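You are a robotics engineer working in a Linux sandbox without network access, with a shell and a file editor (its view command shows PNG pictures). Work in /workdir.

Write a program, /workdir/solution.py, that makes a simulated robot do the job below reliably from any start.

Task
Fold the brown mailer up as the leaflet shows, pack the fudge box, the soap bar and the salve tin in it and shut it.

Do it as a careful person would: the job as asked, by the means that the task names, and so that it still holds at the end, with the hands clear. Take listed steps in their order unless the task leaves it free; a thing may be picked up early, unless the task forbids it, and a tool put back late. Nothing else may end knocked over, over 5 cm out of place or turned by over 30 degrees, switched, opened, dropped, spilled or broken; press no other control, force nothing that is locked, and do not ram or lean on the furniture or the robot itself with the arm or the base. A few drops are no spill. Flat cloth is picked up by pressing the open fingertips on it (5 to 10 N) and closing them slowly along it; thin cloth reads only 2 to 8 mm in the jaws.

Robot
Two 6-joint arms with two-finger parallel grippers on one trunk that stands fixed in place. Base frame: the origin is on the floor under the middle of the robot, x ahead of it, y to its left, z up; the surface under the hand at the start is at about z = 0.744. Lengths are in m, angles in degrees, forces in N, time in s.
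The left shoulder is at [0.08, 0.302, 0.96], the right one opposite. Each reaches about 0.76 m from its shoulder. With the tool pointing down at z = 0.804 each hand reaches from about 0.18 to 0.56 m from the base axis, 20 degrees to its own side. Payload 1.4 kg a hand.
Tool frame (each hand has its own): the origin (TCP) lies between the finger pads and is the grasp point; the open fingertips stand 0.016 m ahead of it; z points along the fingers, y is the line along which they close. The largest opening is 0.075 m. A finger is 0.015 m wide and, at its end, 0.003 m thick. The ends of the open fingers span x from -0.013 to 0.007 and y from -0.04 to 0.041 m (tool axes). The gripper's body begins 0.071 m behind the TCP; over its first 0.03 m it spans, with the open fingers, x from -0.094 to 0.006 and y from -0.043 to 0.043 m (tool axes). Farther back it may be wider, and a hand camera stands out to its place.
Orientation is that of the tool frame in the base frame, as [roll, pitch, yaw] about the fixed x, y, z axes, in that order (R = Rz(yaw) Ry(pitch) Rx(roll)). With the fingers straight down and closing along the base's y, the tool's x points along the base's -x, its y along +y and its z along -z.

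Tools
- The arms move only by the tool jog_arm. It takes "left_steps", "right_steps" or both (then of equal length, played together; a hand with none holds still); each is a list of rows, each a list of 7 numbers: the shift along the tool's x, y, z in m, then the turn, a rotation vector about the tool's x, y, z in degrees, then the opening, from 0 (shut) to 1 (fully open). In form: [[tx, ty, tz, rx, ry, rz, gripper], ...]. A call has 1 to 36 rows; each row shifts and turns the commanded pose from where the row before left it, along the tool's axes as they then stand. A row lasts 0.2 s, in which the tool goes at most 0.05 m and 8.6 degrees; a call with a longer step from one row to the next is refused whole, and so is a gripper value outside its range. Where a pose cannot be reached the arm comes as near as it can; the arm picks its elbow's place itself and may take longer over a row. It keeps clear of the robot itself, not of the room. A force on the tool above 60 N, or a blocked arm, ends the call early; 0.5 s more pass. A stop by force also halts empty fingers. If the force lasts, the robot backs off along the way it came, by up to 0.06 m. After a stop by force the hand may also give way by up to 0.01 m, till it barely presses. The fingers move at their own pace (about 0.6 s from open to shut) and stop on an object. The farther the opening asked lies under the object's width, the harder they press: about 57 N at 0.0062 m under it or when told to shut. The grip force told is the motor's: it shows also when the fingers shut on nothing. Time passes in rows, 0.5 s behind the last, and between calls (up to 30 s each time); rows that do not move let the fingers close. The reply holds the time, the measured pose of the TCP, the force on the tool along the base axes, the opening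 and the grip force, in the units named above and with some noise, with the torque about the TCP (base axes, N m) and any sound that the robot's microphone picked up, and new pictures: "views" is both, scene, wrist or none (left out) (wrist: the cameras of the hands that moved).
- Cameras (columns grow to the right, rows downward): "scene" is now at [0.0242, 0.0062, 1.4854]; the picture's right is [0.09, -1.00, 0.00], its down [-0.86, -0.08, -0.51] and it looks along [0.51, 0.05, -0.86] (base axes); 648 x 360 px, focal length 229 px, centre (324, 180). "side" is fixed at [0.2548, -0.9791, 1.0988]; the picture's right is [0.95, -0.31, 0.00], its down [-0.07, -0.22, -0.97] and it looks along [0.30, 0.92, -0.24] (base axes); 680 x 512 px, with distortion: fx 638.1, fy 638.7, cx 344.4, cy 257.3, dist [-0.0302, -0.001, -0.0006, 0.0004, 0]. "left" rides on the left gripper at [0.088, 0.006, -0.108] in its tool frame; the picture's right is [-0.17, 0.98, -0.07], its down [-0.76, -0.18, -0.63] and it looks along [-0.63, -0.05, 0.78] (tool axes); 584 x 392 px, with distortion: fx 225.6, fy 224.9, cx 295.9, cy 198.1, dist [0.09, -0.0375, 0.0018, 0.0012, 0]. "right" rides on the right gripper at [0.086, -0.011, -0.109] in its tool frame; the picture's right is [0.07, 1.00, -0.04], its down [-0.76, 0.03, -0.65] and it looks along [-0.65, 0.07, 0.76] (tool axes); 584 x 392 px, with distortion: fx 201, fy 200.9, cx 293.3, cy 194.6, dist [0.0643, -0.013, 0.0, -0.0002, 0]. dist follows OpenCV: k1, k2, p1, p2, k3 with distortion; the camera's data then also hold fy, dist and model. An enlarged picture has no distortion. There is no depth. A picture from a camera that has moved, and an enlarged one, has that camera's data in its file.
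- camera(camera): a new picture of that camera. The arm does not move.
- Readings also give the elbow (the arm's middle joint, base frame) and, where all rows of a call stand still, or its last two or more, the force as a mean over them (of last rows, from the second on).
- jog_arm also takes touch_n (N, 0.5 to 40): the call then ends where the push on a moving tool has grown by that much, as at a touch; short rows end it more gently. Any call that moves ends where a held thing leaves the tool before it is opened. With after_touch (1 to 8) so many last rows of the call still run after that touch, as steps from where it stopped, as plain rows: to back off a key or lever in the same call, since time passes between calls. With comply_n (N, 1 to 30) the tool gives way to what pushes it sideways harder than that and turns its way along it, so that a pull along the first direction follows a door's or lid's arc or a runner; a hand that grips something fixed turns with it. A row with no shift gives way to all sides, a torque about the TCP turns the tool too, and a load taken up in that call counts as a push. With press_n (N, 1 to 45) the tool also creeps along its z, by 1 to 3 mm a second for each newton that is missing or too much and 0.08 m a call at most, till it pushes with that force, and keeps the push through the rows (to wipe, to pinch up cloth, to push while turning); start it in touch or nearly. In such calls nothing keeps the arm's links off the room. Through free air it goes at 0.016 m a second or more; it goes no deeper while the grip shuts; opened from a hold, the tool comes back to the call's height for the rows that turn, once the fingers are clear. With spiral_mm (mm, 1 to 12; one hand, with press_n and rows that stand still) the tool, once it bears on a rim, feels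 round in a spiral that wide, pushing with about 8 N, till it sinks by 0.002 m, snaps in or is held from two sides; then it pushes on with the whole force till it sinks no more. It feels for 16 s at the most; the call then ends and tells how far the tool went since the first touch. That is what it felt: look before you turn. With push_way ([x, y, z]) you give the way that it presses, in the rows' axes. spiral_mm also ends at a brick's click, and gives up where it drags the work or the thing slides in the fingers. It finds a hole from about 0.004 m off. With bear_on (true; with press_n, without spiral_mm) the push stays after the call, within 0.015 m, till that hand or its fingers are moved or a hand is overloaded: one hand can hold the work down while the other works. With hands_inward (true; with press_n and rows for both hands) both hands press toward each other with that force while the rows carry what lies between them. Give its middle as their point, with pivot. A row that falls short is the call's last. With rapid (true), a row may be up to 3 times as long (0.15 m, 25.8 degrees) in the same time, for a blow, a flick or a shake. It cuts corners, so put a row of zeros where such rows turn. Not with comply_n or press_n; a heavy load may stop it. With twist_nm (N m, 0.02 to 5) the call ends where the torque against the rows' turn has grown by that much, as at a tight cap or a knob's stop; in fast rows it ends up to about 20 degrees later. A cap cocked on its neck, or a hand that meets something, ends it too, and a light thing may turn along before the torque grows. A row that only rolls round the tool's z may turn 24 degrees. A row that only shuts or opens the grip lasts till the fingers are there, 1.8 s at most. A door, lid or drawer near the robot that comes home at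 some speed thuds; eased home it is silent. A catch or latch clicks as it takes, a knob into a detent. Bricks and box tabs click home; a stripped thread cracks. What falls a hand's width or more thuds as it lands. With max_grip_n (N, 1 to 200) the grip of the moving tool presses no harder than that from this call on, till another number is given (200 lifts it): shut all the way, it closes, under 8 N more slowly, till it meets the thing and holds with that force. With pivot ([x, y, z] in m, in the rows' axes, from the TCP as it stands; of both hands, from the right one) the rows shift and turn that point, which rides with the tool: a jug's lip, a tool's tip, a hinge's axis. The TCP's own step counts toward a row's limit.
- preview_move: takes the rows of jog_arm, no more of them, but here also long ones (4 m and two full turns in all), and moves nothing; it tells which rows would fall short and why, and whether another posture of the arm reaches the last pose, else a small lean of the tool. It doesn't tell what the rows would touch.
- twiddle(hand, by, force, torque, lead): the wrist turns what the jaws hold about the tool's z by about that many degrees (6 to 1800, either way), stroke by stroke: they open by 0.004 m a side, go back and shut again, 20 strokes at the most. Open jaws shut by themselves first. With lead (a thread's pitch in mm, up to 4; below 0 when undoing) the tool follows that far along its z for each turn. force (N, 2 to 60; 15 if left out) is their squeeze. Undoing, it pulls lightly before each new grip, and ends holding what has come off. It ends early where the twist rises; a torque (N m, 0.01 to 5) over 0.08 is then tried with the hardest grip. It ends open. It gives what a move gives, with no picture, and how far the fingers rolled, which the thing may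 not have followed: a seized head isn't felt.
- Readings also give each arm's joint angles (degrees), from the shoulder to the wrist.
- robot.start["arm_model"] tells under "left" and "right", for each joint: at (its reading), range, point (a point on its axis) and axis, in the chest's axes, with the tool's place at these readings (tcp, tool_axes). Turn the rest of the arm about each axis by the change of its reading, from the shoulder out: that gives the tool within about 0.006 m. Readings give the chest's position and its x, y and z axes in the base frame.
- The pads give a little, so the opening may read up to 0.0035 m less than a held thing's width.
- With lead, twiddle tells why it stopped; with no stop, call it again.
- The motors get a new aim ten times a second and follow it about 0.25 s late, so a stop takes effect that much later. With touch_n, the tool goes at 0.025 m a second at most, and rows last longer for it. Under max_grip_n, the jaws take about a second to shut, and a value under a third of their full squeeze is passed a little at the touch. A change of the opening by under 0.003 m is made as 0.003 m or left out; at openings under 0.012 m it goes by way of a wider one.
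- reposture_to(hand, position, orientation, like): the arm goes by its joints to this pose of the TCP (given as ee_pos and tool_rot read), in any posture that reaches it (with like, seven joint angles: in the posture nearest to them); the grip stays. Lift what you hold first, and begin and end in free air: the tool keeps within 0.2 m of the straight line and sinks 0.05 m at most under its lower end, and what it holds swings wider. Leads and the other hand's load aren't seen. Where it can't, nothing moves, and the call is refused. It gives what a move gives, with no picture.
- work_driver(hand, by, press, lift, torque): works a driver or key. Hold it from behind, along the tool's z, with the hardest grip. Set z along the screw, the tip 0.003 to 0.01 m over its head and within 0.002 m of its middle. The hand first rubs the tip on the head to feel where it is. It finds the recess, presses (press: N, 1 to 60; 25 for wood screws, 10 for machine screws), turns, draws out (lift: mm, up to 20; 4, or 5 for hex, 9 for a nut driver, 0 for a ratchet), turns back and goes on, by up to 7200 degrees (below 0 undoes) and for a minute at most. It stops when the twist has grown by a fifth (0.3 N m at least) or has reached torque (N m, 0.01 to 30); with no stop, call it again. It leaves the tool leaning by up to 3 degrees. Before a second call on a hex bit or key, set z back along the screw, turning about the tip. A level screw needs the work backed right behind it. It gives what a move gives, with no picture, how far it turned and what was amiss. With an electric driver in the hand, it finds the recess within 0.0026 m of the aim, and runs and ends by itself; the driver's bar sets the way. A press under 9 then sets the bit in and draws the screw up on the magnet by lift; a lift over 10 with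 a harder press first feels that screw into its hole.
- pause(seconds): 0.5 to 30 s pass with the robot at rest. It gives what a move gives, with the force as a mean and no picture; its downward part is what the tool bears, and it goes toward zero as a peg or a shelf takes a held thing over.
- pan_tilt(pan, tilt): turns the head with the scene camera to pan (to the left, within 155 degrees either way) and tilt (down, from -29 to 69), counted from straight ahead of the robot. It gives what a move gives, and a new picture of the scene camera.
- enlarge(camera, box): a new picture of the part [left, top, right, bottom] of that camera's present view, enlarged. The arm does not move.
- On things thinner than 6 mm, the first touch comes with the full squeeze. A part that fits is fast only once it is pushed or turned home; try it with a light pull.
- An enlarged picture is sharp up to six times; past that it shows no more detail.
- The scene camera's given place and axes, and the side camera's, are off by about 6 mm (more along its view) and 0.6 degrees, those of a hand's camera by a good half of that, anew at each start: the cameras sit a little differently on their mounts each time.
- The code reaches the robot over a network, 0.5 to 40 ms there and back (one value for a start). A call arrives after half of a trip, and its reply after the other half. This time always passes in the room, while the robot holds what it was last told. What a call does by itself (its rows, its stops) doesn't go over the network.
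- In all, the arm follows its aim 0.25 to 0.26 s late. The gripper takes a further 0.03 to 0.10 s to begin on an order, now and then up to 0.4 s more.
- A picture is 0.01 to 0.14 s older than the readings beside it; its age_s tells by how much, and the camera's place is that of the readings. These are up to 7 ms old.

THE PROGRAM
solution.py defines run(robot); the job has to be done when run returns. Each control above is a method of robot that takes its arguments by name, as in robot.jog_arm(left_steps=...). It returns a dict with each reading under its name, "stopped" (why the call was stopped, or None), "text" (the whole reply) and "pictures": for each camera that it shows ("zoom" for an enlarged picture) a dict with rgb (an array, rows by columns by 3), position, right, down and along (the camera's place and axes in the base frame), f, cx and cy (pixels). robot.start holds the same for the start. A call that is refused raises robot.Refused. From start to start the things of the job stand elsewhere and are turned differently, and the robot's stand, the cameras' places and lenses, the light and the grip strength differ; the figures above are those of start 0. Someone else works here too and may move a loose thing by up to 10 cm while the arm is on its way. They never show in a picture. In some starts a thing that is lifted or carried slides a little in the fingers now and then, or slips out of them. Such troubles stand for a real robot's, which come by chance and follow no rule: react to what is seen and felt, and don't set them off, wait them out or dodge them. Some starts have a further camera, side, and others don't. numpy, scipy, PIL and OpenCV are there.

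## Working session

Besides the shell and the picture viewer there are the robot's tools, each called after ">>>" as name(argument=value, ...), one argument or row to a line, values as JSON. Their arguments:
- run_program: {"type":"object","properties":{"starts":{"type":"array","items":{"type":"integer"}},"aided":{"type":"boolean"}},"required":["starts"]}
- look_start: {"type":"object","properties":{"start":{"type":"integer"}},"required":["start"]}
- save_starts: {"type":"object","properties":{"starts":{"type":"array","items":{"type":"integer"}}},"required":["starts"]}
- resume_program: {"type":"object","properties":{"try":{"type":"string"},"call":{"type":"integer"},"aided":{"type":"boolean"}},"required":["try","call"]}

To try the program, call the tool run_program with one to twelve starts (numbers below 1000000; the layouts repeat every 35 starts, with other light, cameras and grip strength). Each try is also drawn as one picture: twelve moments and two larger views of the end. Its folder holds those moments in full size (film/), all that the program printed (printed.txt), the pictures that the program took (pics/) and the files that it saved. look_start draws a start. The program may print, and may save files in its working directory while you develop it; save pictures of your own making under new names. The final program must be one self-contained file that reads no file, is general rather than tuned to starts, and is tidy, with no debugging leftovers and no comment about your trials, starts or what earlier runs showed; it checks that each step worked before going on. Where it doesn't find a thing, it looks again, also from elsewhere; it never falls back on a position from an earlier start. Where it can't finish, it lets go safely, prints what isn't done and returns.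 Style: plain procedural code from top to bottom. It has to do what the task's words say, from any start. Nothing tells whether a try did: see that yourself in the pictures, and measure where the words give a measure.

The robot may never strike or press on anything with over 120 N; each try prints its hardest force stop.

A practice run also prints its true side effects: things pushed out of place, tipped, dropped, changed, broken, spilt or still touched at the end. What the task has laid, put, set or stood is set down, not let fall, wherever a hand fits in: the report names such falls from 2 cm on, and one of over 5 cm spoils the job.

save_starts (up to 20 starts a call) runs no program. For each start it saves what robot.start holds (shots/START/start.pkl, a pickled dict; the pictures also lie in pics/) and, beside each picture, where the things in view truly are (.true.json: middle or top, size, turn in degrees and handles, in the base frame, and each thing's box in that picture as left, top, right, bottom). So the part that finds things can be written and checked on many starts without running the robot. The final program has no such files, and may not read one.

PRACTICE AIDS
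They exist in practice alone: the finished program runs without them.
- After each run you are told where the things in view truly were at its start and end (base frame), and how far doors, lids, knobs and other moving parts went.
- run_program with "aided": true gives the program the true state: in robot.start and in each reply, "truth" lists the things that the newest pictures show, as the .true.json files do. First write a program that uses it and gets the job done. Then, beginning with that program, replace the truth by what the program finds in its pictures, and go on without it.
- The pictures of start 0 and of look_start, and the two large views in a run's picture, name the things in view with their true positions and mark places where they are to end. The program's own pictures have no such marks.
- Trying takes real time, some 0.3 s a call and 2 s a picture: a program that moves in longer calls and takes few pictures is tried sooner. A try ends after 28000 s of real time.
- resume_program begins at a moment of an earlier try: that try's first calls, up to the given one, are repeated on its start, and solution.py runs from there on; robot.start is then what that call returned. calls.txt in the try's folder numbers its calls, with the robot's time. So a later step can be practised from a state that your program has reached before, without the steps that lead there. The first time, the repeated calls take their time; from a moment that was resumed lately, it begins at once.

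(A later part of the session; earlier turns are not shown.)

```bash
cd /workdir && ls && cat src/d_lay.py && cat dev/t_grip.py && cmp solution.py best.py && echo same
```

```text
best.py
dev
hist
pics
runs
shots
solution.py
src
start0


# ---------------------------------------------------------------- laying the blank square before the robot

def on(x, y, z):
    """A place on the mailer, in mm, as a point in the room."""
    return carry(state['mailer'], mm(x, y, z))


def raised(T, height):
    return pose(mm(0, 0, height)) @ T


def aside(hand, T):
    """A tool pose, moved out to the hand's own side of the work and turned as the arm turns."""
    tip, foot = carry(T, TIP), (0.06, 0.3 * SIDE[hand], 0)
    out = np.array([np.clip(tip[0], 0.35, 0.42), SIDE[hand] * max(0.28, SIDE[hand] * tip[1]), tip[2]])
    return tool_at(out, turn(Z, heading(out - foot) - heading(tip - foot)) @ T[:3, :3])


def travel(targets, floor=110, gap=None):
    """Take hands to their poses. They turn beside the work, so many mm over the table, and come in from there."""
    paths = {}
    for hand, T in targets.items():
        start = aside(hand, state[hand]['aim']['pose'])
        paths[hand] = [stop(start)] + swing(hand, aside(hand, T), state['table'] + floor / 1000, gap, start) + [stop(T)]
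    move(paths, spin=80)


def stand_by(*hands):
    """Hands wait beside the work, out of the scene camera's view of it."""
    move({hand: [stop(aside(hand, state[hand]['aim']['pose']))] for hand in hands})


def lift_off(*hands):
    """Hands stop pressing, where they have got to, and rise."""
    move({hand: [stop(tool_pose(hand)), stop(raised(tool_pose(hand), 95))] for hand in hands}, speed=0.12)


def can_go(hand, T, margin=6):
    """Whether the arm gets to a tool pose, and the hand keeps off the leaflet there, which leans back."""
    corners = carry(T, HAND_CORNERS)
    corners[:, 0] -= 0.3 * (corners[:, 2] - state['table'])
    return look_up('room', corners).min() > 0.012 and leeway(hand, T) > margin


def in_reach(hand, T):
    """Whether the robot lets the open hand come down to a tool pose, and to one a little nearer to its body."""
    arm, near = dict(state[hand]), pose(-0.008 * X) @ T
    rows = [next_row(hand, aim) for aim in swing(hand, raised(near, 55), state['table'] + 0.055, 75) + [stop(near, 75)]]
    state[hand] = arm
    return 'fall short' not in call('preview_move', **{hand + '_steps': rows})['text']


def grip_pose(place, pitch, roll=0):
    """The tool pose that grips an item across its width, the fingers pitched toward its x."""
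    R = place[:3, :3] @ turn(X, roll) @ axes((sin(pitch), 0, -cos(pitch)), x=-X)
    return tool_at(carry(place, mm(0, 0, -5)), R, TIP - mm(0, 0, 8))


def choose_grip(name, place, pitches):
    """The best hand, turn of the item's pose, pitch and roll for gripping it there; None if it is out of reach."""
    others = [item_corners(other, item['pose'], item['size']) for other, item in state['goods'].items() if other != name]
    turns = range(0, 360, 20) if name == 'salve tin' else (0, 180, 12, -12, 168, 192)
    hand, options = 'left' if place[1, 3] > 0 else 'right', []
    for yaw, pitch, roll in [(yaw, pitch, roll) for yaw in turns for pitch in pitches for roll in (0, 10, -10)]:
        T = grip_pose(place @ pose(axes=turn(Z, yaw)), pitch, roll)
        askew = (roll != 0) + (name != 'salve tin' and yaw % 180 != 0)
        if can_go(hand, T, 5) and can_go(hand, raised(T, 60), 5) and not (askew and pitches == PACKING_PITCH):
            fingers = carry(T, mm(*[(x, y, z) for y in (-42, 42) for x, z in ((4, -5), (-3, 16), (-25, 0))]))
            crowded = sum(cv2.pointPolygonTest(cv2.convexHull(np.float32(corners[:, :2])), tuple(point[:2]), True) > -0.004
                          for corners in others for point in fingers)
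            options.append((20 * crowded + 25 * askew + abs(pitch - 15) / 4 - min(leeway(hand, T), 30), yaw, pitch, roll))
    for _, yaw, pitch, roll in sorted(options)[:60]:
        if in_reach(hand, grip_pose(place @ pose(axes=turn(Z, yaw)), pitch, roll)):
            return hand, yaw, pitch, roll
    return None


def fly(hand, T, gap=None, **options):
    """Take a hand over the table to a pose beside the mailer."""
    return move({hand: swing(hand, T, state['table'] + 0.055, gap)}, speed=0.25, spin=70, **options)


def grasp(hand, name):
    """Shut the fingers on an item till they press. False if nothing of about its width is there.

    A light grip is overshot at the touch, enough to crush a carton. So the fingers feel for the item stroke by stroke,
    and are never asked to shut farther under its width than it bears.
    """
    width, newtons = 1000 * state['goods'][name]['size'][1], GOODS[name]['grip'] + min(state['slips'], 2) / 2
    free = width + 5
    for stroke in range(40):
        set_gap(hand, free + 12 + 0.7 * stroke % 3, max_grip_n=200)
        set_gap(hand, free - GOODS[name]['bite'], wait=0.4, max_grip_n=newtons)
        gap = 1000 * opening(hand)
        if squeeze(hand) > 0.8 * newtons or gap < width - 8:
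            return abs(gap - width) < 8
        free = gap + squeeze(hand) / 5 if squeeze(hand) > 0.5 else min(gap, free - 0.25)
    return False


def pick_up(name, pitches):
    """Grip an item and raise it. Returns the hand, the item's pose and the grip's; None if that didn't work."""
    for _ in range(4):
        place = state['goods'][name]['pose']
        choice = choose_grip(name, place, pitches)
        if choice is None:
            return None
        hand, yaw, pitch, roll = choice
        place = place @ pose(axes=turn(Z, yaw))
        fly(hand, raised(grip_pose(place, pitch, roll), 55), 75, wait=0.4)
        item = see_item(name, *hand_camera(hand), distance_to(place[:, 3]) < 0.15)
        if item is None:
            return None
        state['goods'][name] = item
        turned = wrap(2 * heading(place[:3, :3].T @ item['pose'][:3, 0])) / 2 * (name != 'salve tin')
        if np.linalg.norm(offset(place, item['pose'])[0]) < 0.02 and abs(turned) < 12:
            break
    else:
        return None
    place = pose(item['pose'][:3, 3], turn(Z, turned + wrap(2 * yaw) / 2 * (name != 'salve tin')) @ place[:3, :3])
    grip = grip_pose(place, pitch, roll)
    move({hand: [stop(raised(grip, 40), min(75, 1000 * item['size'][1] + 22)), stop(raised(grip, 8)), stop(grip)]}, speed=0.1)
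    if grasp(hand, name):
        state['carrying'] = hand, grip
        if move({hand: [stop(raised(grip, 10)), stop(raised(grip, 40))]}, speed=0.08) and squeeze(hand) > 1.5:
            item['size'] = item['size'] * (opening(hand) + 0.001) / item['size'][1]
            return hand, place, grip
    open_and_rise(hand, 75)
    return None


def open_and_rise(hand, gap, height=60):
    state['carrying'] = None
    T = state[hand]['aim']['pose']
    move({hand: [stop(T, gap)] * 4 + [stop(raised(T, 10)), stop(raised(T, height))]}, speed=0.12, max_grip_n=200)


def set_down(hand, T, height=60, slack=16):
    """Lower what the hand carries till it stands, and let go. False if it slipped out before."""
    held = move({hand: [stop(raised(T, up)) for up in (14, 8, 4, 1, -2)]}, speed=0.1)
    open_and_rise(hand, 1000 * opening(hand) + slack, height)
    return held


HUB = np.array([0.396, 0.036])     # where the middle of the blank lies while it is turned
ANY_PITCH, PACKING_PITCH = (-30, -15, 0, 15, 32, 45), (35,)


def elbow_room(points):
    """How far the middle of an item lies from where it would be in the way of the folding."""
    busy = ((HUB, 0.33), (carry(wall_place(), mm(10, 325, 0)), 0.115), (carry(box_place(), mm(262, -8, 0)), 0.07))
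    return np.min([np.linalg.norm(points[..., :2] - middle[:2], axis=-1) - radius for middle, radius in busy], 0)


def free_places(name, side):
    """Poses on the table, near ones first, where an item is out of the way and easy to take again."""
    grid = table_grid(CELL) + TALL * Z
    needs = [state['inside'] - 0.075, state['room'] - 0.06, side * grid[..., 1] - 0.1]
    needs += [distance_to(item['pose'][:, 3]) - 0.115 for other, item in state['goods'].items() if other != name]
    wishes = [2 * elbow_room(grid), elbow_room(grid) - 0.04, state['room'] - 0.12, distance_to(on(0, 60, 0)) - 0.32,
              grid[..., 0] - 0.3, 0.56 - grid[..., 0]]
    cost = distance_to(state['goods'][name]['pose'][:, 3]) - 200 * np.minimum(needs, 0).sum(0) - 8 * np.minimum(wishes, 0).sum(0)
    spots = grid[::3, ::3].reshape(-1, 3)[cost[::3, ::3].argsort(None)[:12]]
    return [pose(spot, turn(Z, yaw)) for spot in spots for yaw in (0, 20, -20, 40, -40, 60, -60, 90, -90)]


def put_aside(name):
    """Move an item to where it is out of the way and can be gripped as the packing needs."""
    taken = pick_up(name, ANY_PITCH)
    if taken is not None:
        hand, place, grip = taken
        for spot in free_places(name, SIDE[hand]) + [pose(place[:3, 3])]:
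            goal = spot @ pose(axes=place[:3, :3])
            T = goal @ inverse(place) @ grip
            if can_go(hand, T) and can_go(hand, raised(T, 60)) and any(
                    can_go(hand, grip_pose(goal @ pose(axes=turn(Z, yaw)), PACKING_PITCH[0]), 15) for yaw in (0, 180)):
                break
        if fly(hand, raised(T, 40)):
            set_down(hand, T)
        else:
            open_and_rise(hand, 75)
    find_item(name)


def clear_table():
    """Find the goods, and move those aside that lie where the mailer is folded."""
    for name in GOODS:
        find_item(name)
    for name in sorted(GOODS, key=lambda name: -abs(state['goods'][name]['pose'][1, 3])):
        for _ in range(4):
            if elbow_room(state['goods'][name]['pose'][:3, 3]) < 0:
                put_aside(name)


MIDDLE = mm(0, 60, 0)      # the flat blank's centre of friction
SPREAD = 0.141             # how far from there the friction acts, in the mean


def edge_pushes():
    """Pushes on the blank's straight edges: the fingertip's place, the edge's outward direction, the push's way."""
    roomy = ~np.any([within(name, EDGE_POINTS + 0.016 * EDGE_OUTWARD, 0.012) for name in PANELS], 0)
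    straight = np.all([np.any([within(name, EDGE_POINTS + s * np.cross(Z, EDGE_OUTWARD), 0.002) for name in PANELS], 0)
                       for s in (-0.013, 0.013)], 0)
    return [((EDGE_POINTS[i] + 0.004 * EDGE_OUTWARD[i]) * (1, 1, 0), EDGE_OUTWARD[i], turn(Z, slant) @ -EDGE_OUTWARD[i])
            for i in np.flatnonzero(roomy & straight)[::2] for slant in (-18, 0, 18)]


def pushed(point, push, far):
    """How the blank moves, in its own frame, when a fingertip pushes a point of it so far."""
    rate = np.cross(point - MIDDLE, push)[2] / SPREAD ** 2 + 1e-6
    pivot = MIDDLE + np.cross(Z, push) / rate
    return about(pivot, Z, np.degrees(np.sign(rate) * far / np.linalg.norm(point - pivot)))


def glides(hand, T, ahead):
    """Whether fingertips that bear on the table slide that way, and don't dig in as the soft joints give."""
    frames = links(hand, true_angles(hand, T))
    levers = np.array([torques(hand, frames, carry(frames[-1], TIP), force) for force in (X, Y, Z)])
    stuck = np.linalg.solve(levers / STIFFNESS @ levers.T, ahead)
    return -stuck[2] < 0.5 * np.hypot(*stuck[:2]) and carry(T, SHUT_HAND_CORNERS)[:, 2].min() > state['table'] + 0.013


def pushing_poses(track):
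    """A hand and its tool poses that take the shut fingertips along a track on the table; None if none does."""
    for hand in sorted(HANDS, key=lambda hand: -SIDE[hand] * track[:, 1].mean()):
        outs = (track - (0.06, 0.3 * SIDE[hand], 0)) * (1, 1, 0)
        for roll, least in ((85, 5), (45, 0), (0, 0), (85, -15), (45, -12), (105, 42), (98, 47)):
            tilts = np.clip(250 * (np.linalg.norm(outs, axis=1) + 0.044 * cos(roll) - 0.47), least, 55)
            poses = [tool_at(point, axes(out * sin(tilt) - Z * cos(tilt), x=-out) @ turn(Z, -SIDE[hand] * roll))
                     for point, out, tilt in zip(track, unit(outs), tilts)]
            if (SIDE[hand] * track[:, 1] > -0.03).all() and all(
                    glides(hand, T, ahead) and can_go(hand, T, 8) and can_go(hand, raised(T, 60), 8)
                    for T, ahead in zip(poses, unit(np.gradient(track, axis=0)))):
                return hand, poses
    return None


def plan_push(goal, in_vain):
    """The push that brings the blank nearest to a pose, as a hand and its tool poses; None if none helps."""
    def cost(place):
        far = np.linalg.norm(carry(place, MIDDLE) - carry(goal, MIDDLE))
        return np.hypot(far + 5 * far ** 2, 0.005 * wrap(heading(place[:, 0]) - heading(goal[:, 0]))) + 5 * far ** 2

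    def safety(place):
        outline = carry(place, EDGE_POINTS[::3])
        return min(look_up('room', outline).min() - 0.025, look_up('inside', carry(place, MIDDLE)) - 0.08,
                   outline[:, 0].min() - 0.15, 0)

    start = state['mailer']
    options = [(cost(start @ pushed(point, push, far)) + 0.1 * far, point, outward, push, far)
               for point, outward, push in edge_pushes() for far in (0.012, 0.022, 0.035, 0.05, 0.07, 0.1, 0.13, 0.17, 0.21)]
    for after, point, outward, push, far in sorted(options, key=lambda option: option[0]):
        if after > cost(start):
            break
        if any(np.linalg.norm(carry(start, point) - spot) < 0.05 for spot in in_vain):
            continue
        places = [start @ pushed(point, push, u) for u in np.linspace(0, far, 2 + int(far / 0.03))]
        track = np.array([carry(start, point + 0.012 * outward)] + [carry(place, point) for place in places])
        apart = min(np.linalg.norm(track - item['pose'][:3, 3], axis=1).min() for item in state['goods'].values())
        if apart > 0.08 and look_up('inside', track).min() > 0.015 and min(map(safety, places)) > safety(start) - 0.004:
            found = pushing_poses(track)
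            if found is not None:
                state['expected'] = places[-1]
                return found
    return None


def push_blank(hand, poses):
    """Shut fingertips land on the table beside the blank and slide along their poses, unless they stick."""
    ways = unit(np.gradient([carry(T, TIP) for T in poses], axis=0))
    path = [stop(raised(T, -1), force=1.1 * ahead - 1.2 * Z) for T, ahead in zip(poses, ways)]
    travel({hand: raised(poses[0], 55)}, floor=55, gap=0)
    move({hand: [stop(raised(poses[0], up)) for up in (14, 6, 1, -3, -5)] + path[1:3]}, speed=0.1)
    for i in range(3, len(path), 2):
        if np.linalg.norm(lag(hand)) < 0.018:
            move({hand: path[i:i + 2]}, speed=0.1)
    back = pose(-0.005 * ways[-1]) @ tool_pose(hand)
    move({hand: [stop(back, force=-Z), stop(raised(back, 5)), stop(raised(back, 70))]}, speed=0.15)
    stand_by(hand)


def wall_place():
    """Where the mailer lies while its front and back walls are folded: side on, a flap toward each hand."""
    return pose((*HUB, state['table']), turn(Z, -14)) @ pose(-MIDDLE)


def box_place(x=0.41, yaw=-90):
    """Where the mailer stands from then on: its front toward the robot."""
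    return pose((x, 0, state['table']), turn(Z, yaw))


def astray(goal):
    """How far the mailer is from a pose, where 1 is a centimetre or three degrees."""
    shift, spin = np.linalg.norm(offset(state['mailer'] @ pose(MIDDLE), goal @ pose(MIDDLE)), axis=1)
    return max(shift / 0.01, np.degrees(spin) / 3)


def lay_square():
    """Push the flat blank, stroke by stroke, to where its front and back walls are folded."""
    in_vain = []
    locate_blank()
    for stroke in range(30):
        before = state['mailer']
        plan = plan_push(wall_place(), in_vain) if astray(wall_place()) > 1 + stroke / 30 else None
        if plan is None:
            break
        push_blank(*plan)
        locate_blank()
        in_vain = in_vain + [carry(plan[1][1], TIP)] if astray(before) < 0.6 else []
    require(astray(wall_place()) < 2.5, 'the flat mailer cannot be laid square')
import numpy as np
def series(robot,cases):
    rng=np.random.default_rng(1); log=[]
    def go(gs,cap):
        r=robot.jog_arm(left_steps=[[0,0,0,0,0,0,g/75] for g in gs],max_grip_n=cap)
        log.append(f"{gs[-1]:.1f}:{1000*r['left_opening']:.1f}/{r['left_grasp_force']}@{r['t']:.1f}")
        if 'crack' in r['text']: print('CRACK',cap,len(log)//2,log[-5:]); raise SystemExit
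        return r['left_grasp_force'],1000*r['left_opening']
    try:
        for cap,b,frm,n in cases:
            out=[]; log.clear()
            for i in range(n):
                go([rng.uniform(frm,frm+3)]*2,200); out.append(go([b]*4,cap))
            print(cap,b,frm,*np.round(np.percentile(out,(0,10,25,50,75,90,100),0).T,1))
    except SystemExit: pass
same
```

```bash
cd /workdir && cat src/a_base.py && cat dev/hook.py
```

```text
"""Fold the brown mailer, pack the fudge box, the soap bar and the salve tin in it, and shut it.

Poses are 4 x 4 matrices in metres. Places on the mailer are given in millimetres in its own frame: the origin
lies on the table under the middle of its floor, y points to the lid and z up.
"""
import re

import cv2
import numpy as np
from scipy.optimize import least_squares
from scipy.spatial.transform import Rotation

X, Y, Z = np.eye(3)
HANDS = ('left', 'right')
SIDE = {'left': 1.0, 'right': -1.0}
OTHER = {'left': 'right', 'right': 'left'}
state = {}


# ---------------------------------------------------------------- geometry

def mm(*values):
    return np.array(values, float) / 1000


def unit(v):
    v = np.asarray(v, float)
    return v / np.linalg.norm(v, axis=-1, keepdims=True)


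def sin(degrees):
    return np.sin(np.radians(degrees))


def cos(degrees):
    return np.cos(np.radians(degrees))


def wrap(degrees):
    return (degrees + 180) % 360 - 180


def heading(v):
    return np.degrees(np.arctan2(v[1], v[0]))


def turn(axis, degrees):
    return cv2.Rodrigues(unit(axis) * np.radians(degrees))[0]


def pose(place=(0, 0, 0), axes=np.eye(3)):
    T = np.eye(4)
    T[:3, :3], T[:3, 3] = axes, place
    return T


def nudge(v):
    """The pose made of a shift and a rotation vector."""
    return pose(v[:3], cv2.Rodrigues(np.array(v[3:], float))[0])


def inverse(T):
    return pose(-T[:3, :3].T @ T[:3, 3], T[:3, :3].T)


def carry(T, points):
    return np.asarray(points, float) @ T[:3, :3].T + T[:3, 3]


def about(point, axis, degrees):
    R = turn(axis, degrees)
    return pose(point - R @ point, R)


def axes(z, x=None, y=None):
    """Axes with the given z, and x or y as near as may be to the given one."""
    z = unit(z)
    x = np.cross(y, z) if x is None else np.asarray(x, float)
    x = unit(x - z * (z @ x))
    return np.c_[x, np.cross(z, x), z]


def offset(A, B):
    """The shift and the rotation vector that lead from pose A to pose B."""
    return B[:3, 3] - A[:3, 3], Rotation.from_matrix(B[:3, :3] @ A[:3, :3].T).as_rotvec()


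def between(A, B, share):
    shift, spin = offset(A, B)
    return pose(A[:3, 3] + share * shift, cv2.Rodrigues(share * spin)[0] @ A[:3, :3])


def require(condition, trouble):
    if not condition:
        raise RuntimeError(trouble)


# ---------------------------------------------------------------- the arms

LOWEST = np.array([-148, -88, 20, -88, 2, -118.0])
HIGHEST = np.array([173, 118, 175, 88, 178, 118.0])
STIFFNESS = np.array([80, 80, 80, 10, 10, 10.0])    # of the joints' servos, N m / rad
FLEX = 0.08                                         # what the links give, as a share of what the servos give
STICTION = np.array([0.2, 0.4, 0.3, 0.27, 0.23, 0.24])
TIP = mm(-3, 0, 16)
HAND_CORNERS = mm(*[(x, s * y, z) for s in (-1, 1) for x, y, z in (
    (-10, 40, 16), (4, 40, 16), (-100, 45, -46), (-94, 48, -87), (6, 48, -57), (108, 25, -115), (80, 25, -92))])
SHUT_HAND_CORNERS = mm(*[(x, s * y, z) for s in (-1, 1) for x, y, z in ((-100, 27, -57), (-94, 48, -73), (6, 48, -73))])


def links(hand, q):
    """The frames of the six joints and of the tool."""
    s = SIDE[hand]
    T, frames = np.eye(4), []
    for place, axis, angle in (((0.06, 0.3 * s, 0.96), Z, -s * q[0]), ((0.02, 0, 0), Y, q[1]),
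                               ((0, 0, 0.264), Y, q[2] - 90), ((0.245, 0, 0.06), Y, q[3] - 90),
                               ((0, 0, -0.074), X, s * (q[4] - 90)), ((0, 0, 0), Z, s * q[5]),
                               ((-0.044, 0, -0.1663), Y, 180)):
        T = T @ pose(place, turn(axis, angle))
        frames.append(T)
    return frames


def joint_angles(hand, T):
    """The joint angles of an ideal arm for a tool pose; a pose that is too far gives a straight elbow."""
    s = SIDE[hand]
    x, z = T[:3, 0], T[:3, 2]
    wrist = T[:3, 3] - 0.1663 * z - 0.044 * x - (0.06, 0.3 * s, 0.96)
    out = unit(wrist * (1, 1, 0))
    across = np.cross(Z, out)
    link = unit(z - across * (across @ z))
    end = wrist - 0.074 * link - 0.02 * out
    upper, fore = 0.264, np.hypot(0.245, 0.06)
    bend = np.arccos(np.clip((end @ end - upper ** 2 - fore ** 2) / (2 * upper * fore), -1, 1))
    shoulder = np.arctan2(end @ out, end[2]) - np.arctan2(fore * np.sin(bend), upper + fore * np.cos(bend))
    elbow = bend + np.arctan2(0.06, 0.245)
    pitch = np.arctan2(link @ out, link[2]) - shoulder - elbow
    unrolled = np.cross(across, link)
    roll = -s * np.arctan2(np.cross(unrolled, x) @ z, unrolled @ x)
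    return wrap(np.degrees([-s * np.arctan2(out[1], out[0]), shoulder, elbow, pitch,
                            np.pi / 2 + s * np.arcsin(across @ z), roll]))


def torques(hand, frames, point, force):
    """The joint torques that a force at a point on the hand makes."""
    s = SIDE[hand]
    spindles = [F[:3, :3] @ a for F, a in zip(frames, (-s * Z, Y, Y, Y, s * X, s * Z))]
    levers = [point - F[:3, 3] for F in frames[:6]]
    return (np.cross(levers, force) * spindles).sum(1)


def sag(hand, q):
    frames = links(hand, q)
    return FLEX * np.degrees(torques(hand, frames, carry(frames[5], mm(0, 0, -25)), -14 * Z) / STIFFNESS)


def true_pose(hand, q, arm):
    """Where the tool is when the joints read q, given the arm's calibration."""
    return arm['base'] @ links(hand, q + arm['zeros'] + sag(hand, q))[-1]


def true_angles(hand, T):
    return joint_angles(hand, inverse(state[hand]['base']) @ T)


def leeway(hand, T):
    """The room that a tool pose leaves: degrees to the nearest joint limit, or mm to the robot's own stand."""
    q = true_angles(hand, T) - state[hand]['zeros']
    frames = links(hand, q)
    balls = np.r_[carry(frames[-1], mm((0, 0, 0), (88, 0, -108), (-44, 0, -75), (-44, 0, -166))), [frames[3][:3, 3]]]
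    clear = 1000 * np.linalg.norm(np.maximum(balls[:, ::2] - (0.145, 0.92), 0), axis=1) - (35, 38, 62, 55, 35)
    return min((q - LOWEST).min(), (HIGHEST - q).min(), clear.min())


def read_pose(hand):
    reply = state['reply']
    return pose(reply[hand + '_ee_pos'], Rotation.from_euler('xyz', reply[hand + '_tool_rot'], True).as_matrix())


def tool_pose(hand):
    return true_pose(hand, joint_angles(hand, read_pose(hand)), state[hand])


def opening(hand):
    return state['reply'][hand + '_opening']


def squeeze(hand):
    return state['reply'][hand + '_grasp_force']


def tool_at(point, R, part=TIP):
    """The tool pose with axes R that puts a part of the hand on a point."""
    return pose(point - R @ part, R)


# ---------------------------------------------------------------- moving

def call(name, **arguments):
    reply = getattr(state['robot'], name)(**arguments)
    if 'left_ee_pos' in reply:
        state['reply'] = reply
        state['clicks'] += sum(line.count('click') for line in reply['text'].splitlines() if line.startswith('heard'))
    return reply


def stop(T, gap=None, force=(0, 0, 0), part=TIP):
    """A point of a path: the tool pose, the opening in mm, and the force that a part of the hand exerts there."""
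    return {'pose': T, 'gap': gap, 'force': np.array(force, float), 'part': part}


def next_row(hand, aim):
    """The jog row to an aim. It leads the soft joints by what their friction and the wanted force take."""
    arm = state[hand]
    q = true_angles(hand, aim['pose'])
    arm['lead'] = np.clip(arm['lead'] + 2 * (q - true_angles(hand, arm['aim']['pose'])), -STICTION, STICTION)
    frames = links(hand, q)
    load = torques(hand, frames, carry(frames[-1], aim['part']), aim['force'])
    q = q - arm['zeros'] - sag(hand, q) + arm['lead'] + (1 + FLEX) * np.degrees(load / STIFFNESS)
    order = links(hand, np.clip(q, LOWEST + 0.5, HIGHEST - 0.5))[-1]
    shift, spin = offset(np.eye(4), inverse(arm['order']) @ order)
    arm['order'], arm['aim'] = order, aim
    return [float(v) for v in (*shift, *np.degrees(spin), np.clip(aim['gap'] / 75, 0, 1))]


def settle(hand):
    """Order an arm to stay where it is, so that the pose from which its next rows count is known."""
    for _ in range(4):
        reply = state['reply']
        state[hand].update(order=read_pose(hand), aim=stop(tool_pose(hand), 1000 * opening(hand)), lead=np.zeros(6))
        try:
            call('reposture_to', hand=hand, position=reply[hand + '_ee_pos'], orientation=reply[hand + '_tool_rot'],
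                 like=reply[hand + '_joint angles'])
            return
        except state['robot'].Refused:
            away = [*read_pose(hand)[:3, :3].T @ mm(10, 10 * SIDE[hand], 10), 0, 0, 0, np.clip(opening(hand) / 0.075, 0, 1)]
            call('jog_arm', **{hand + '_steps': [[float(v) for v in away]]})


def move(paths, speed=0.2, spin=40, wait=0, **options):
    """Take one or both hands through their stops, in step. Returns False if the robot ended the move early."""
    aims = {hand: [state[hand]['aim']] for hand in paths}
    for hand, (aim,) in aims.items():
        if not aim['force'].any():
            state[hand]['lead'] += 2 * (true_angles(hand, aim['pose']) - true_angles(hand, tool_pose(hand)))
    for i in range(max(len(path) for path in paths.values())):
        legs = {hand: (aims[hand][-1], path[min(i, len(path) - 1)]) for hand, path in paths.items()}
        seconds = 0.2
        for a, b in legs.values():
            far, wide = np.linalg.norm(offset(a['pose'], b['pose']), axis=1)
            seconds = max(seconds, far / speed, np.degrees(wide) / spin, np.linalg.norm(b['force'] - a['force']) / 30)
        count = int(np.ceil(seconds / 0.2 - 0.05))
        for hand, (a, b) in legs.items():
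            gap = a['gap'] if b['gap'] is None else b['gap']
            for u in np.arange(1, count + 1) / count:
                aims[hand].append(stop(between(a['pose'], b['pose'], u), a['gap'] + u * (gap - a['gap']),
                                       a['force'] + u * (b['force'] - a['force']),
                                       a['part'] if a['force'].any() and not b['force'].any() else b['part']))
    aims = {hand: path[1:] + path[-1:] * round(wait / 0.2) for hand, path in aims.items()}
    while len(aims[next(iter(aims))]):
        rows = {hand + '_steps': [next_row(hand, aim) for aim in path[:36]] for hand, path in aims.items()}
        steps = np.concatenate(list(rows.values()))
        rapid = np.linalg.norm(steps[:, :3], axis=1).max() > 0.049 or np.linalg.norm(steps[:, 3:6], axis=1).max() > 8.5
        reply = call('jog_arm', **rows, **options, **({'rapid': True} if rapid else {}))
        held = {hand: [state[hand]['aim']] for hand in HANDS}
        for hand in HANDS:
            if reply['stopped'] or hand + ' hand out of reach' in reply['text']:
                settle(hand)
        require(all(float(far) < 0.03 for far in re.findall(r'short by ([\d.]+) m', reply['text'])), 'an arm fell short')
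        if reply['stopped']:
            flap_gave = re.search(r'row (\d+).*held thing left', reply['stopped'])
            require(flap_gave, 'an arm was stopped on its way')
            if state['carrying']:
                state['slips'] += 1
                return False
            rest = {hand: path[min(int(flap_gave.group(1)), len(path)) - 1:] for hand, path in aims.items()}
            return move({**held, **rest}, speed, spin, **options)
        aims = {hand: path[36:] for hand, path in aims.items()}
    return True


def set_gap(hand, gap, **options):
    """Open or shut a hand where it is, and wait till the fingers are there."""
    move({hand: [dict(state[hand]['aim'], gap=value) for value in (None, gap, gap)]}, **options)


def swing(hand, T, floor, gap=None, start=None):
    """Stops along the joints' direct way to a pose, raised where the hand would come below a height."""
    start = state[hand]['aim']['pose'] if start is None else start
    a, b = true_angles(hand, start), true_angles(hand, T)
    path = []
    for u in np.linspace(0, 1, 2 + int(np.abs(b - a).max() / 14))[1:-1]:
        P = state[hand]['base'] @ links(hand, a + u * (b - a))[-1]
        path.append(stop(pose(Z * max(0, floor - carry(P, HAND_CORNERS)[:, 2].min())) @ P, gap))
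    return path + [stop(T, gap)]


def park():
    """Both arms swing out of the scene camera's view."""
    move({hand: swing(hand, state[hand]['base'] @ links(hand, [-65, 5, 85, 75, 90, 0])[-1], 0.9, 75)
          for hand in HANDS}, speed=0.5, spin=100)


def take_over(robot):
    state.clear()
    state.update(robot=robot, reply=robot.start, carrying=None, clicks=0, slips=0, goods={}, packed={}, locked=[])
    for hand in HANDS:
        state[hand] = {'base': np.eye(4), 'zeros': np.zeros(6), 'mount': np.eye(4)}
        settle(hand)
# dev harness: exec'd by the dev solution.py
import glob,pickle,time,os,traceback
for _f in sorted(glob.glob('/workdir/src/*.py')): exec(compile(open(_f).read(),_f,'exec'))
np.set_printoptions(precision=4,suppress=True,linewidth=170,legacy='1.25')
DEV={'n':0,'truth':{},'t0':time.time()}
_call=call
def short(n): return n.replace('brown mailer ','').replace('brown mailer','floor').replace('lid wing','wing').replace('tuck flap','tuck')
def call(name,**kw):
    r=_call(name,**kw); DEV['n']+=1; DEV['last']=r
    DEV['truth'].update({short(t['name']):t for t in r.get('truth') or []})
    if name in('jog_arm','pause'):
        odd=[l for l in r['text'].split('\n') if not l.startswith(('stops so far','t:','left_','right_','chest','head','left joints','right joints'))]
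        if odd or r['stopped']: print(DEV['n'],'NOTE',str(odd)[:230],r['stopped'])
    return r
def true_folds(): return {k:v['now'] for k,v in DEV['truth'].items() if 'now' in v}
def abbr(d): return ' '.join(''.join(w[0] for w in k.split())+f'={v:.0f}' for k,v in d.items() if abs(v)>0.9)
def truth(tag=''):
    call('camera',camera='scene'); b=DEV['truth'].get('floor')
    print(DEV['n'],tag,f"t={state['reply']['t']:.0f}",(b['centre'],b['yaw'],b['tilt']) if b else '',abbr(true_folds()))
def where(hand,tag=''):
    a=state[hand]['aim']; T=tool_pose(hand); Mi=inverse(state['mailer']); r=state['reply']
    p=carry(Mi@T,a['part'])*1000
    print(DEV['n'],tag,hand,'at',np.round(p,1),'err',np.round(p-carry(Mi@a['pose'],a['part'])*1000,1),'F',np.round(-Mi[:3,:3]@r.get(hand+'_mean force',r[hand+'_force']),1),'gap',round(opening(hand)*1000,1),'q',np.round(true_angles(hand,T)))
def side(point=(0,0,40),radius=0.16,cam='side'):
    pic=DEV['cams'].get(cam) if cam=='side' else state['scene']
    if pic is None: return
    P=carry(state['mailer'],mm(*point)); C=camera_pose(pic); size=np.array(pic['rgb'].shape[1::-1])
    half=size*np.clip(pic['f']*radius/carry(inverse(C),P)[2]/size[1],1/12,1/2); m=np.clip(pixels(pic,C,P),half,size-half)
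    return call('enlarge',camera=cam,box=[int(round(v)) for v in (*(m-half),*(m+half))])
def save(tag):
    pickle.dump(({k:v for k,v in state.items() if k!='robot'},DEV),open(f"S_{tag}.pkl",'wb')); print('SAVED',tag,'at call',DEV['n'],f"t={state['reply']['t']:.0f} real={time.time()-DEV['t0']:.0f}")
def load(robot):
    """find the saved state that this resume starts from"""
    s=robot.start
    for f in sorted(glob.glob('/workdir/runs/*/S_*.pkl'),reverse=True):
        a,b=pickle.load(open(f,'rb')); r=a['reply']
        if abs(r['t']-s['t'])<0.3 and all(np.abs(np.array(r[h+'_ee_pos'])-s[h+'_ee_pos']).max()<0.001 for h in HANDS):
            state.clear(); state.update(carrying=False,clicks=0,slips=0,goods={},locked=[],packed=[]); state.update(a,robot=robot); DEV.update(b,t0=time.time()); print('resumed',f); return
    raise SystemExit('no saved state for t=%s'%s['t'])
def begin(robot):
    DEV['cams']=robot.start['pictures']; _take(robot)
def mark(tag):
    call('pause',seconds=0.5); save(tag)
_lb=locate_blank
def locate_blank():
    _lb(); M=state['mailer']; print(DEV['n'],'blank',np.round(M[:2,3]*1000),round(heading(M[:,0]),1),end=' | ')
_fa=fit_arm
def fit_arm(hand,s):
    a=_fa(hand,s); e=np.array([np.concatenate(offset(true_pose(hand,q,a),c@inverse(m@a['mount']))) for q,m,c in s]); print(hand,len(s),'rms',np.round(e.std(0)[:3]*1000,1)); return a
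_mv=move
def move(paths,*a,**k):
    r=_mv(paths,*a,**k)
    if DEV.get('trace'):
        for h in paths:
            if DEV['trace'] in (1,h): where(h)
    return r
def eye(hand,part,radius=0.012):
    pic=DEV['cams'][hand]; mount=DEV.setdefault('mount'+hand,None)
    if mount is None:
        pic=call('camera',camera=hand)['pictures'][hand]; mount=DEV['mount'+hand]=inverse(read_pose(hand))@camera_pose(pic)
    size=np.array(pic['rgb'].shape[1::-1]); half=size*np.clip(pic['f']*radius/carry(inverse(mount),part)[2]/size[1],1/16,1/2); m=np.clip(pixels(pic,mount,part),half,size-half)
    return call('enlarge',camera=hand,box=[int(round(v)) for v in (*(m-half),*(m+half))])
def true_place():
    """mailer pose from the true middles of the flat panels (truth frame)"""
    call('camera',camera='scene'); T=DEV['truth']; fo=true_folds(); P=panel_poses(np.eye(4),fo); seen=[short(t['name']) for t in DEV['last']['truth']]
    a=[];b=[]
    for n in seen:
        if n in PANELS:
            o=PANELS[n]['outline']; c=(o.min(0)+o.max(0))/2
            a.append(carry(P[n],c)); b.append(T[n]['centre'])
    a=np.array(a);b=np.array(b); A=a-a.mean(0);B=b-b.mean(0); yaw=np.degrees(np.arctan2((A[:,0]*B[:,1]-A[:,1]*B[:,0]).sum(),(A[:,:2]*B[:,:2]).sum()))
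    R=turn(Z,yaw); return pose(b.mean(0)-R@a.mean(0),R)
def cheat():
    T=true_place()
    if 'world' not in DEV: DEV['world']=state['mailer']@inverse(T)
    M=DEV['world']@T; M[2,3]=state['table']; d=inverse(state['mailer'])@M; state['mailer']=M; state['folds']={**dict.fromkeys(PANELS,0.0),**true_folds()}
    print(DEV['n'],f"t={state['reply']['t']:.0f} cheat: moved",np.round(d[:2,3]*1000,1),round(heading(d[:,0]),1),abbr(state['folds']))
def some(*keys):
    if 'side' in DEV['cams']: call('camera',camera='side')
    call('camera',camera='scene'); f=true_folds(); print('    ',' '.join(''.join(w[0] for w in k.split())+f'={v:.0f}' for k,v in f.items() if any(q in k for q in keys)))
def look(h): where(h); side((ACROSS[h]*90,0,80),0.14); some(h,'t wall','k wall','lid')
def look2(h): where(h); side((0,0,110),0.17); some('lid','tuck','wing','k wall')
def wrapf(name,after):
    f=globals()[name]
    def g(*a,**k):
        r=f(*a,**k); after(r,*a,**k); return r
    globals()[name]=g
def _item(it): return None if it is None else (it['name'],np.round(it['pose'][:2,3]*1000),round(heading(it['pose'][:,0])),np.round(it['size']*1000),round(it['doubt'],1))
def now(): return f"{DEV['n']} t={state['reply']['t']:.0f}"
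wrapf('see_item',lambda r,*a,**k: print(now(),'see',a[0],_item(r)))
wrapf('pick_up',lambda r,*a,**k: print(now(),'pick',a[0],r and (r[0],round(opening(r[0])*1000,1))))
wrapf('set_down',lambda r,*a,**k: print(now(),'set',r,np.round(a[1][:2,3]*1000)))
wrapf('plan_push',lambda r,*a,**k: print(now(),'push',r and (r[0],np.round(state['expected'][:2,3]*1000),round(heading(state['expected'][:,0]),1))))
_observe=observe; _fm=fit_mailer
def fit_mailer(pic,cam,*e):
    DEV['view']=(pic,cam); r=_fm(pic,cam,*e); DEV['match']=r[2]; return r
def observe(expected):
    import inspect
    tag=inspect.stack()[1].function; prior=(state['mailer'].copy(),dict(state['folds']))
    try: _observe(expected)
    finally:
        d=inverse(prior[0])@state['mailer']; f=state['folds']; pic,cam=DEV.pop('view'); M,tf,seen=state['mailer'],f,[]
        line=f"{tag} {now()} moved {d[0,3]*1000:.0f},{d[1,3]*1000:.0f},{heading(d[:,0]):.1f} "+abbr({k:v for k,v in f.items() if k in expected or abs(v-prior[1][k])>3})+(f" match {DEV['match']:.2f}" if DEV['match']<0.985 else '')
        if DEV['truth']:
            T=true_place(); seen=[short(t['name']) for t in DEV['last']['truth']]
            M=DEV.setdefault('world',state['mailer']@inverse(T))@T; M[2,3]=state['table']; e=inverse(M)@state['mailer']; tf={**f,**true_folds()}
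            line+=f" | err {e[0,3]*1000:.1f},{e[1,3]*1000:.1f},{heading(e[:,0]):.1f} true "+' '.join(''.join(w[0] for w in k.split())+f'={tf[k]:.0f}' for k in f if k in seen and abs(f[k]-tf[k])>3)
        print(line)
        pickle.dump(dict(tag=tag,pic=pic,cam=cam,prior=prior,expected=expected,mailer=M,folds=tf,seen=seen,truth=DEV['truth'],world=DEV.get('world'),
            state={k:v for k,v in state.items() if k not in('robot','inside','room','scene')}),open(f"V_{DEV['n']:03d}_{tag}.pkl",'wb'))
def goods():
    if not DEV['truth']: return
    T=true_place()
    print('   goods',[(n.split()[0],np.round(carry(inverse(T),t['centre'])*1000).astype(int).tolist(),round(wrap(t['yaw']-heading(T[:,0]))),t['tilt']) for n,t in DEV['truth'].items() if n in GOODS])
def inbox():
    v=close_up(on(0,0,30),0.11); goods(); print('   seen',{n[:5]:v.T.astype(int).tolist() for n,v in state['packed'].items()}); pickle.dump((v,state['mailer'],state['goods'],DEV['truth'],DEV.get('world')),open(f"B_{DEV['n']}.pkl",'wb'))
def quiet():
    for n in ('look','look2','where','some'): globals()[n]=lambda *a,**k:None
def F(n): return state['folds'].get(n,0)
STAGES='cal clear laid front back ears box packed wings shut'.split()
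_run=run; _STEPS=STEPS; _take=take_over
import builtins
def tolog():
    def p(*a,**k):
        with open('log.txt','a') as f: builtins.print(*a,**k,file=f)
        if a and a[0]=='FAILED': builtins.print(*a,**k)
    globals()['print']=p
def flow(robot,a='cal',b='shut',src=None):
    tolog()
    def stage(tag,f):
        def g():
            try: f()
            except Exception as e:
                print('FAILED',tag,now(),repr(e),[f'{f.name}:{f.lineno}' for f in traceback.extract_tb(e.__traceback__)][1:-1]); raise
            if tag=='laid' and DEV['truth']: DEV['world']=state['mailer']@inverse(true_place())
            if tag=='shut' and DEV['truth']: some('lid','tuck','t wall','k wall','top')
            mark(tag)
        return g
    globals()['STEPS']=[(stage(t,f) if STAGES.index(a)<=i<=STAGES.index(b) else (lambda:None),w) for i,(t,(f,w)) in enumerate(zip(STAGES,_STEPS))]
    globals()['take_over']=begin if a=='cal' else load if src is None else lambda r:load2(r,src)
    _run(robot)
def load2(robot,f,keep=False):
    a,b=pickle.load(open('/workdir/runs/'+f+'.pkl','rb')); state.clear(); state.update(a,robot=robot,slips=0); DEV.update(b,t0=time.time()); call('pause',seconds=0.5)
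    for h in HANDS*(not keep): settle(h)
wrapf('grasp',lambda r,h,n: print(now(),'grasp',r,f"{n[:4]} seen {state['goods'][n]['size'][1]*1000:.1f} order {state[h]['aim']['gap']:.1f} open {opening(h)*1000:.1f} F {squeeze(h)}"))
```

```bash
cd /workdir && ls runs | tail -5; ls runs/181*; cat runs/181*/printed.txt | head -60; tail -30 runs/181*/calls.txt | cut -c1-220; grep -n "def grasp" -A16 best.py; grep -n "def grasp" -A16 hist/161.py; grep -n "GOODS = " -A8 src/c_items.py best.py
```

```text
177_start199
178_start199
179_start199
180_start199
181_start199
calls.txt
film
film.png
log.txt
printed.txt
solution.py
3 (0.7, 32.300000000000004, 32, 56.5) [0.7 1.9 6.6 6.8 6.9] [32.3 33.3 37.2 37.4 37.4] [28.  28.4 30.  31.6 32. ] [47.6 48.3 51.2 55.4 56.5]
138 183.2 s jog_arm
139 185.3 s jog_arm
140 186.6 s jog_arm
141 189.0 s jog_arm
142 190.3 s jog_arm
143 192.6 s jog_arm
144 194.0 s jog_arm
145 196.3 s jog_arm
146 197.7 s jog_arm
147 199.6 s jog_arm
148 200.9 s jog_arm
149 203.0 s jog_arm
150 204.4 s jog_arm
151 206.5 s jog_arm
152 207.8 s jog_arm
153 210.5 s jog_arm
154 211.8 s jog_arm
155 213.8 s jog_arm
156 215.1 s jog_arm
157 217.2 s jog_arm
158 218.6 s jog_arm
159 220.7 s jog_arm
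160 222.0 s jog_arm
161 224.2 s jog_arm
162 225.5 s jog_arm
163 227.6 s jog_arm
164 228.9 s jog_arm
165 231.6 s jog_arm
166 232.8 s jog_arm
167 234.9 s jog_arm
990:def grasp(hand, width, newtons):
991-    """Shut the fingers a millimetre at a time till they press so hard. False if nothing of about that width is there."""
992-    for gap in 1000 * width + np.arange(6, -10, -1):
993-        by_way_of_wider = [dict(state[hand]['aim'], gap=value) for value in (None, gap + 4.5, gap, gap)]
994-        move({hand: by_way_of_wider}, max_grip_n=newtons + 2)
995-        if squeeze(hand) > newtons:
996-            return opening(hand) < width + 0.008
997-    return False
998-
999-
1000-def pick_up(name, pitches):
1001-    """Grip an item and raise it. Returns the hand, the item's pose and the grip's; None if that didn't work."""
1002-    for _ in range(4):
1003-        place = state['goods'][name]['pose']
1004-        choice = choose_grip(name, place, pitches)
1005-        if choice is None:
1006-            return None
src/c_items.py:8:GOODS = {
src/c_items.py-9-    'fudge box': {'size': (0.09, 0.042), 'tint': (0.45, 0.0, 0.95), 'spread': (0.22, 0.06, 0.3), 'grip': 3, 'bite': 0.35},
src/c_items.py-10-    'soap bar': {'size': (0.07, 0.045), 'tint': (0.5, 0.22, 0.55), 'spread': (0.2, 0.09, 0.3), 'grip': 6, 'bite': 15},
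src/c_items.py-11-    'salve tin': {'size': (0.052, 0.052), 'tint': (1.6, 0.25, 0.7), 'spread': (0.6, 0.2, 0.35), 'grip': 6, 'bite': 15},
src/c_items.py-12-}
src/c_items.py-13-
src/c_items.py-14-
src/c_items.py-15-def disc(radius, hole=0):
src/c_items.py-16-    far = np.hypot(*np.mgrid[-radius:radius + 1, -radius:radius + 1])
--
best.py:767:GOODS = {   # usual size; colour as in tints(), and how much it varies; the grip it takes, N
best.py-768-    'fudge box': {'size': (0.09, 0.042), 'tint': (0.45, 0.0, 0.95), 'spread': (0.22, 0.06, 0.3), 'grip': 3},
best.py-769-    'soap bar': {'size': (0.07, 0.045), 'tint': (0.5, 0.22, 0.55), 'spread': (0.2, 0.09, 0.3), 'grip': 5},
best.py-770-    'salve tin': {'size': (0.052, 0.052), 'tint': (1.6, 0.25, 0.7), 'spread': (0.6, 0.2, 0.35), 'grip': 5},
best.py-771-}
best.py-772-
best.py-773-
best.py-774-def disc(radius, hole=0):
best.py-775-    far = np.hypot(*np.mgrid[-radius:radius + 1, -radius:radius + 1])
```

```bash
cd /workdir && cat runs/181*/solution.py; cat runs/181*/log.txt | cut -c1-330 | head -40; grep -n "max_grip_n" hist/161.py
```

```text
exec(open('/workdir/dev/hook.py').read()); exec(open('/workdir/dev/t_roll.py').read())
def run(robot):
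    load2(robot,'162_start199/S_cal'); tolog(); rng=np.random.default_rng(2); out=[]
    wrapf('set_gap',lambda r,h,g,**k: k['max_grip_n']<99 and print(f"{g:.1f}:{1000*opening(h):.1f}/{squeeze(h)}",end=' '))
    for i in range(100):
        state['goods']['fudge box']={'size':(0.085,rng.uniform(0.035,0.037) if i>9 else 0.041)}; n=DEV['n']; t=state['reply']['t']
        ok=grasp('left','fudge box'); out.append((squeeze('left'),1000*opening('left'),DEV['n']-n,state['reply']['t']-t))
        if not ok or opening('left')<0.036: break
    builtins.print(len(out),out[-1],*np.round(np.percentile(out,(0,10,50,90,100),0).T,1))
45.6:46.0/0.0 45.4:46.0/0.0 45.1:46.0/0.0 44.9:44.1/0.0 43.8:44.3/0.0 43.5:44.3/0.0 43.2:43.3/0.0 42.9:42.2/0.0 41.9:41.6/0.1 41.2:41.6/0.1 41.0:39.7/0.2 39.3:38.6/0.4 38.2:38.2/2.2 38.3:39.3/0.1 38.0:37.4/6.6 94 t=131 grasp True fudg seen 41.0 order 38.0 open 37.4 F 6.6
45.6:46.2/0.1 45.4:46.2/0.0 45.1:44.3/0.1 43.9:43.5/0.1 43.1:43.5/0.1 42.9:43.5/0.1 42.6:41.4/0.0 41.0:40.3/0.3 40.0:40.3/0.2 39.7:40.3/0.0 39.5:40.3/0.2 39.2:38.6/1.5 38.5:38.6/0.8 38.4:37.2/6.9 122 t=178 grasp True fudg seen 41.0 order 38.4 open 37.2 F 6.9
45.6:46.2/0.1 45.4:46.4/0.1 45.1:43.5/0.1 43.1:41.4/0.1 41.0:41.4/0.1 40.8:41.4/0.1 40.5:39.5/0.1 39.1:38.4/0.9 140 NOTE ['heard: crack'] None
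38.2:38.6/0.1 38.0:38.6/0.0 37.7:38.6/0.1 37.5:36.5/0.1 36.1:35.7/0.0 35.4:35.9/0.0 35.1:33.2/0.2 32.9:32.3/0.7 154 t=235 grasp False fudg seen 41.0 order 32.9 open 32.3 F 0.7
1011:        move({hand: [stop(grip, 0)]}, wait=0.6, max_grip_n=GOODS[name]['grip'] * (1 + min(state['slips'], 2) / 3))
1024:    move({hand: [stop(T, gap)] * 4 + [stop(raised(T, 10)), stop(raised(T, height))]}, speed=0.12, max_grip_n=200)
1429:    set_gap('right', 0, max_grip_n=40)
1432:    set_gap('right', 30, max_grip_n=200)
1486:    move({hand: [stop(backed(grip, 8)), stop(grip), stop(upright, 12)]}, speed=0.1, max_grip_n=40)
1494:    set_gap(hand, 30, max_grip_n=200)
1617:             + [astride(hand, 0, tilt=4), astride(hand, 0)], wait=0.8, max_grip_n=40)
1646:    work(hand, [free, free, stop(raised(backed(free['pose'], 40), 45))], max_grip_n=200)
1941:        set_gap(hand, max(26, 1000 * opening(hand)), max_grip_n=200)
```

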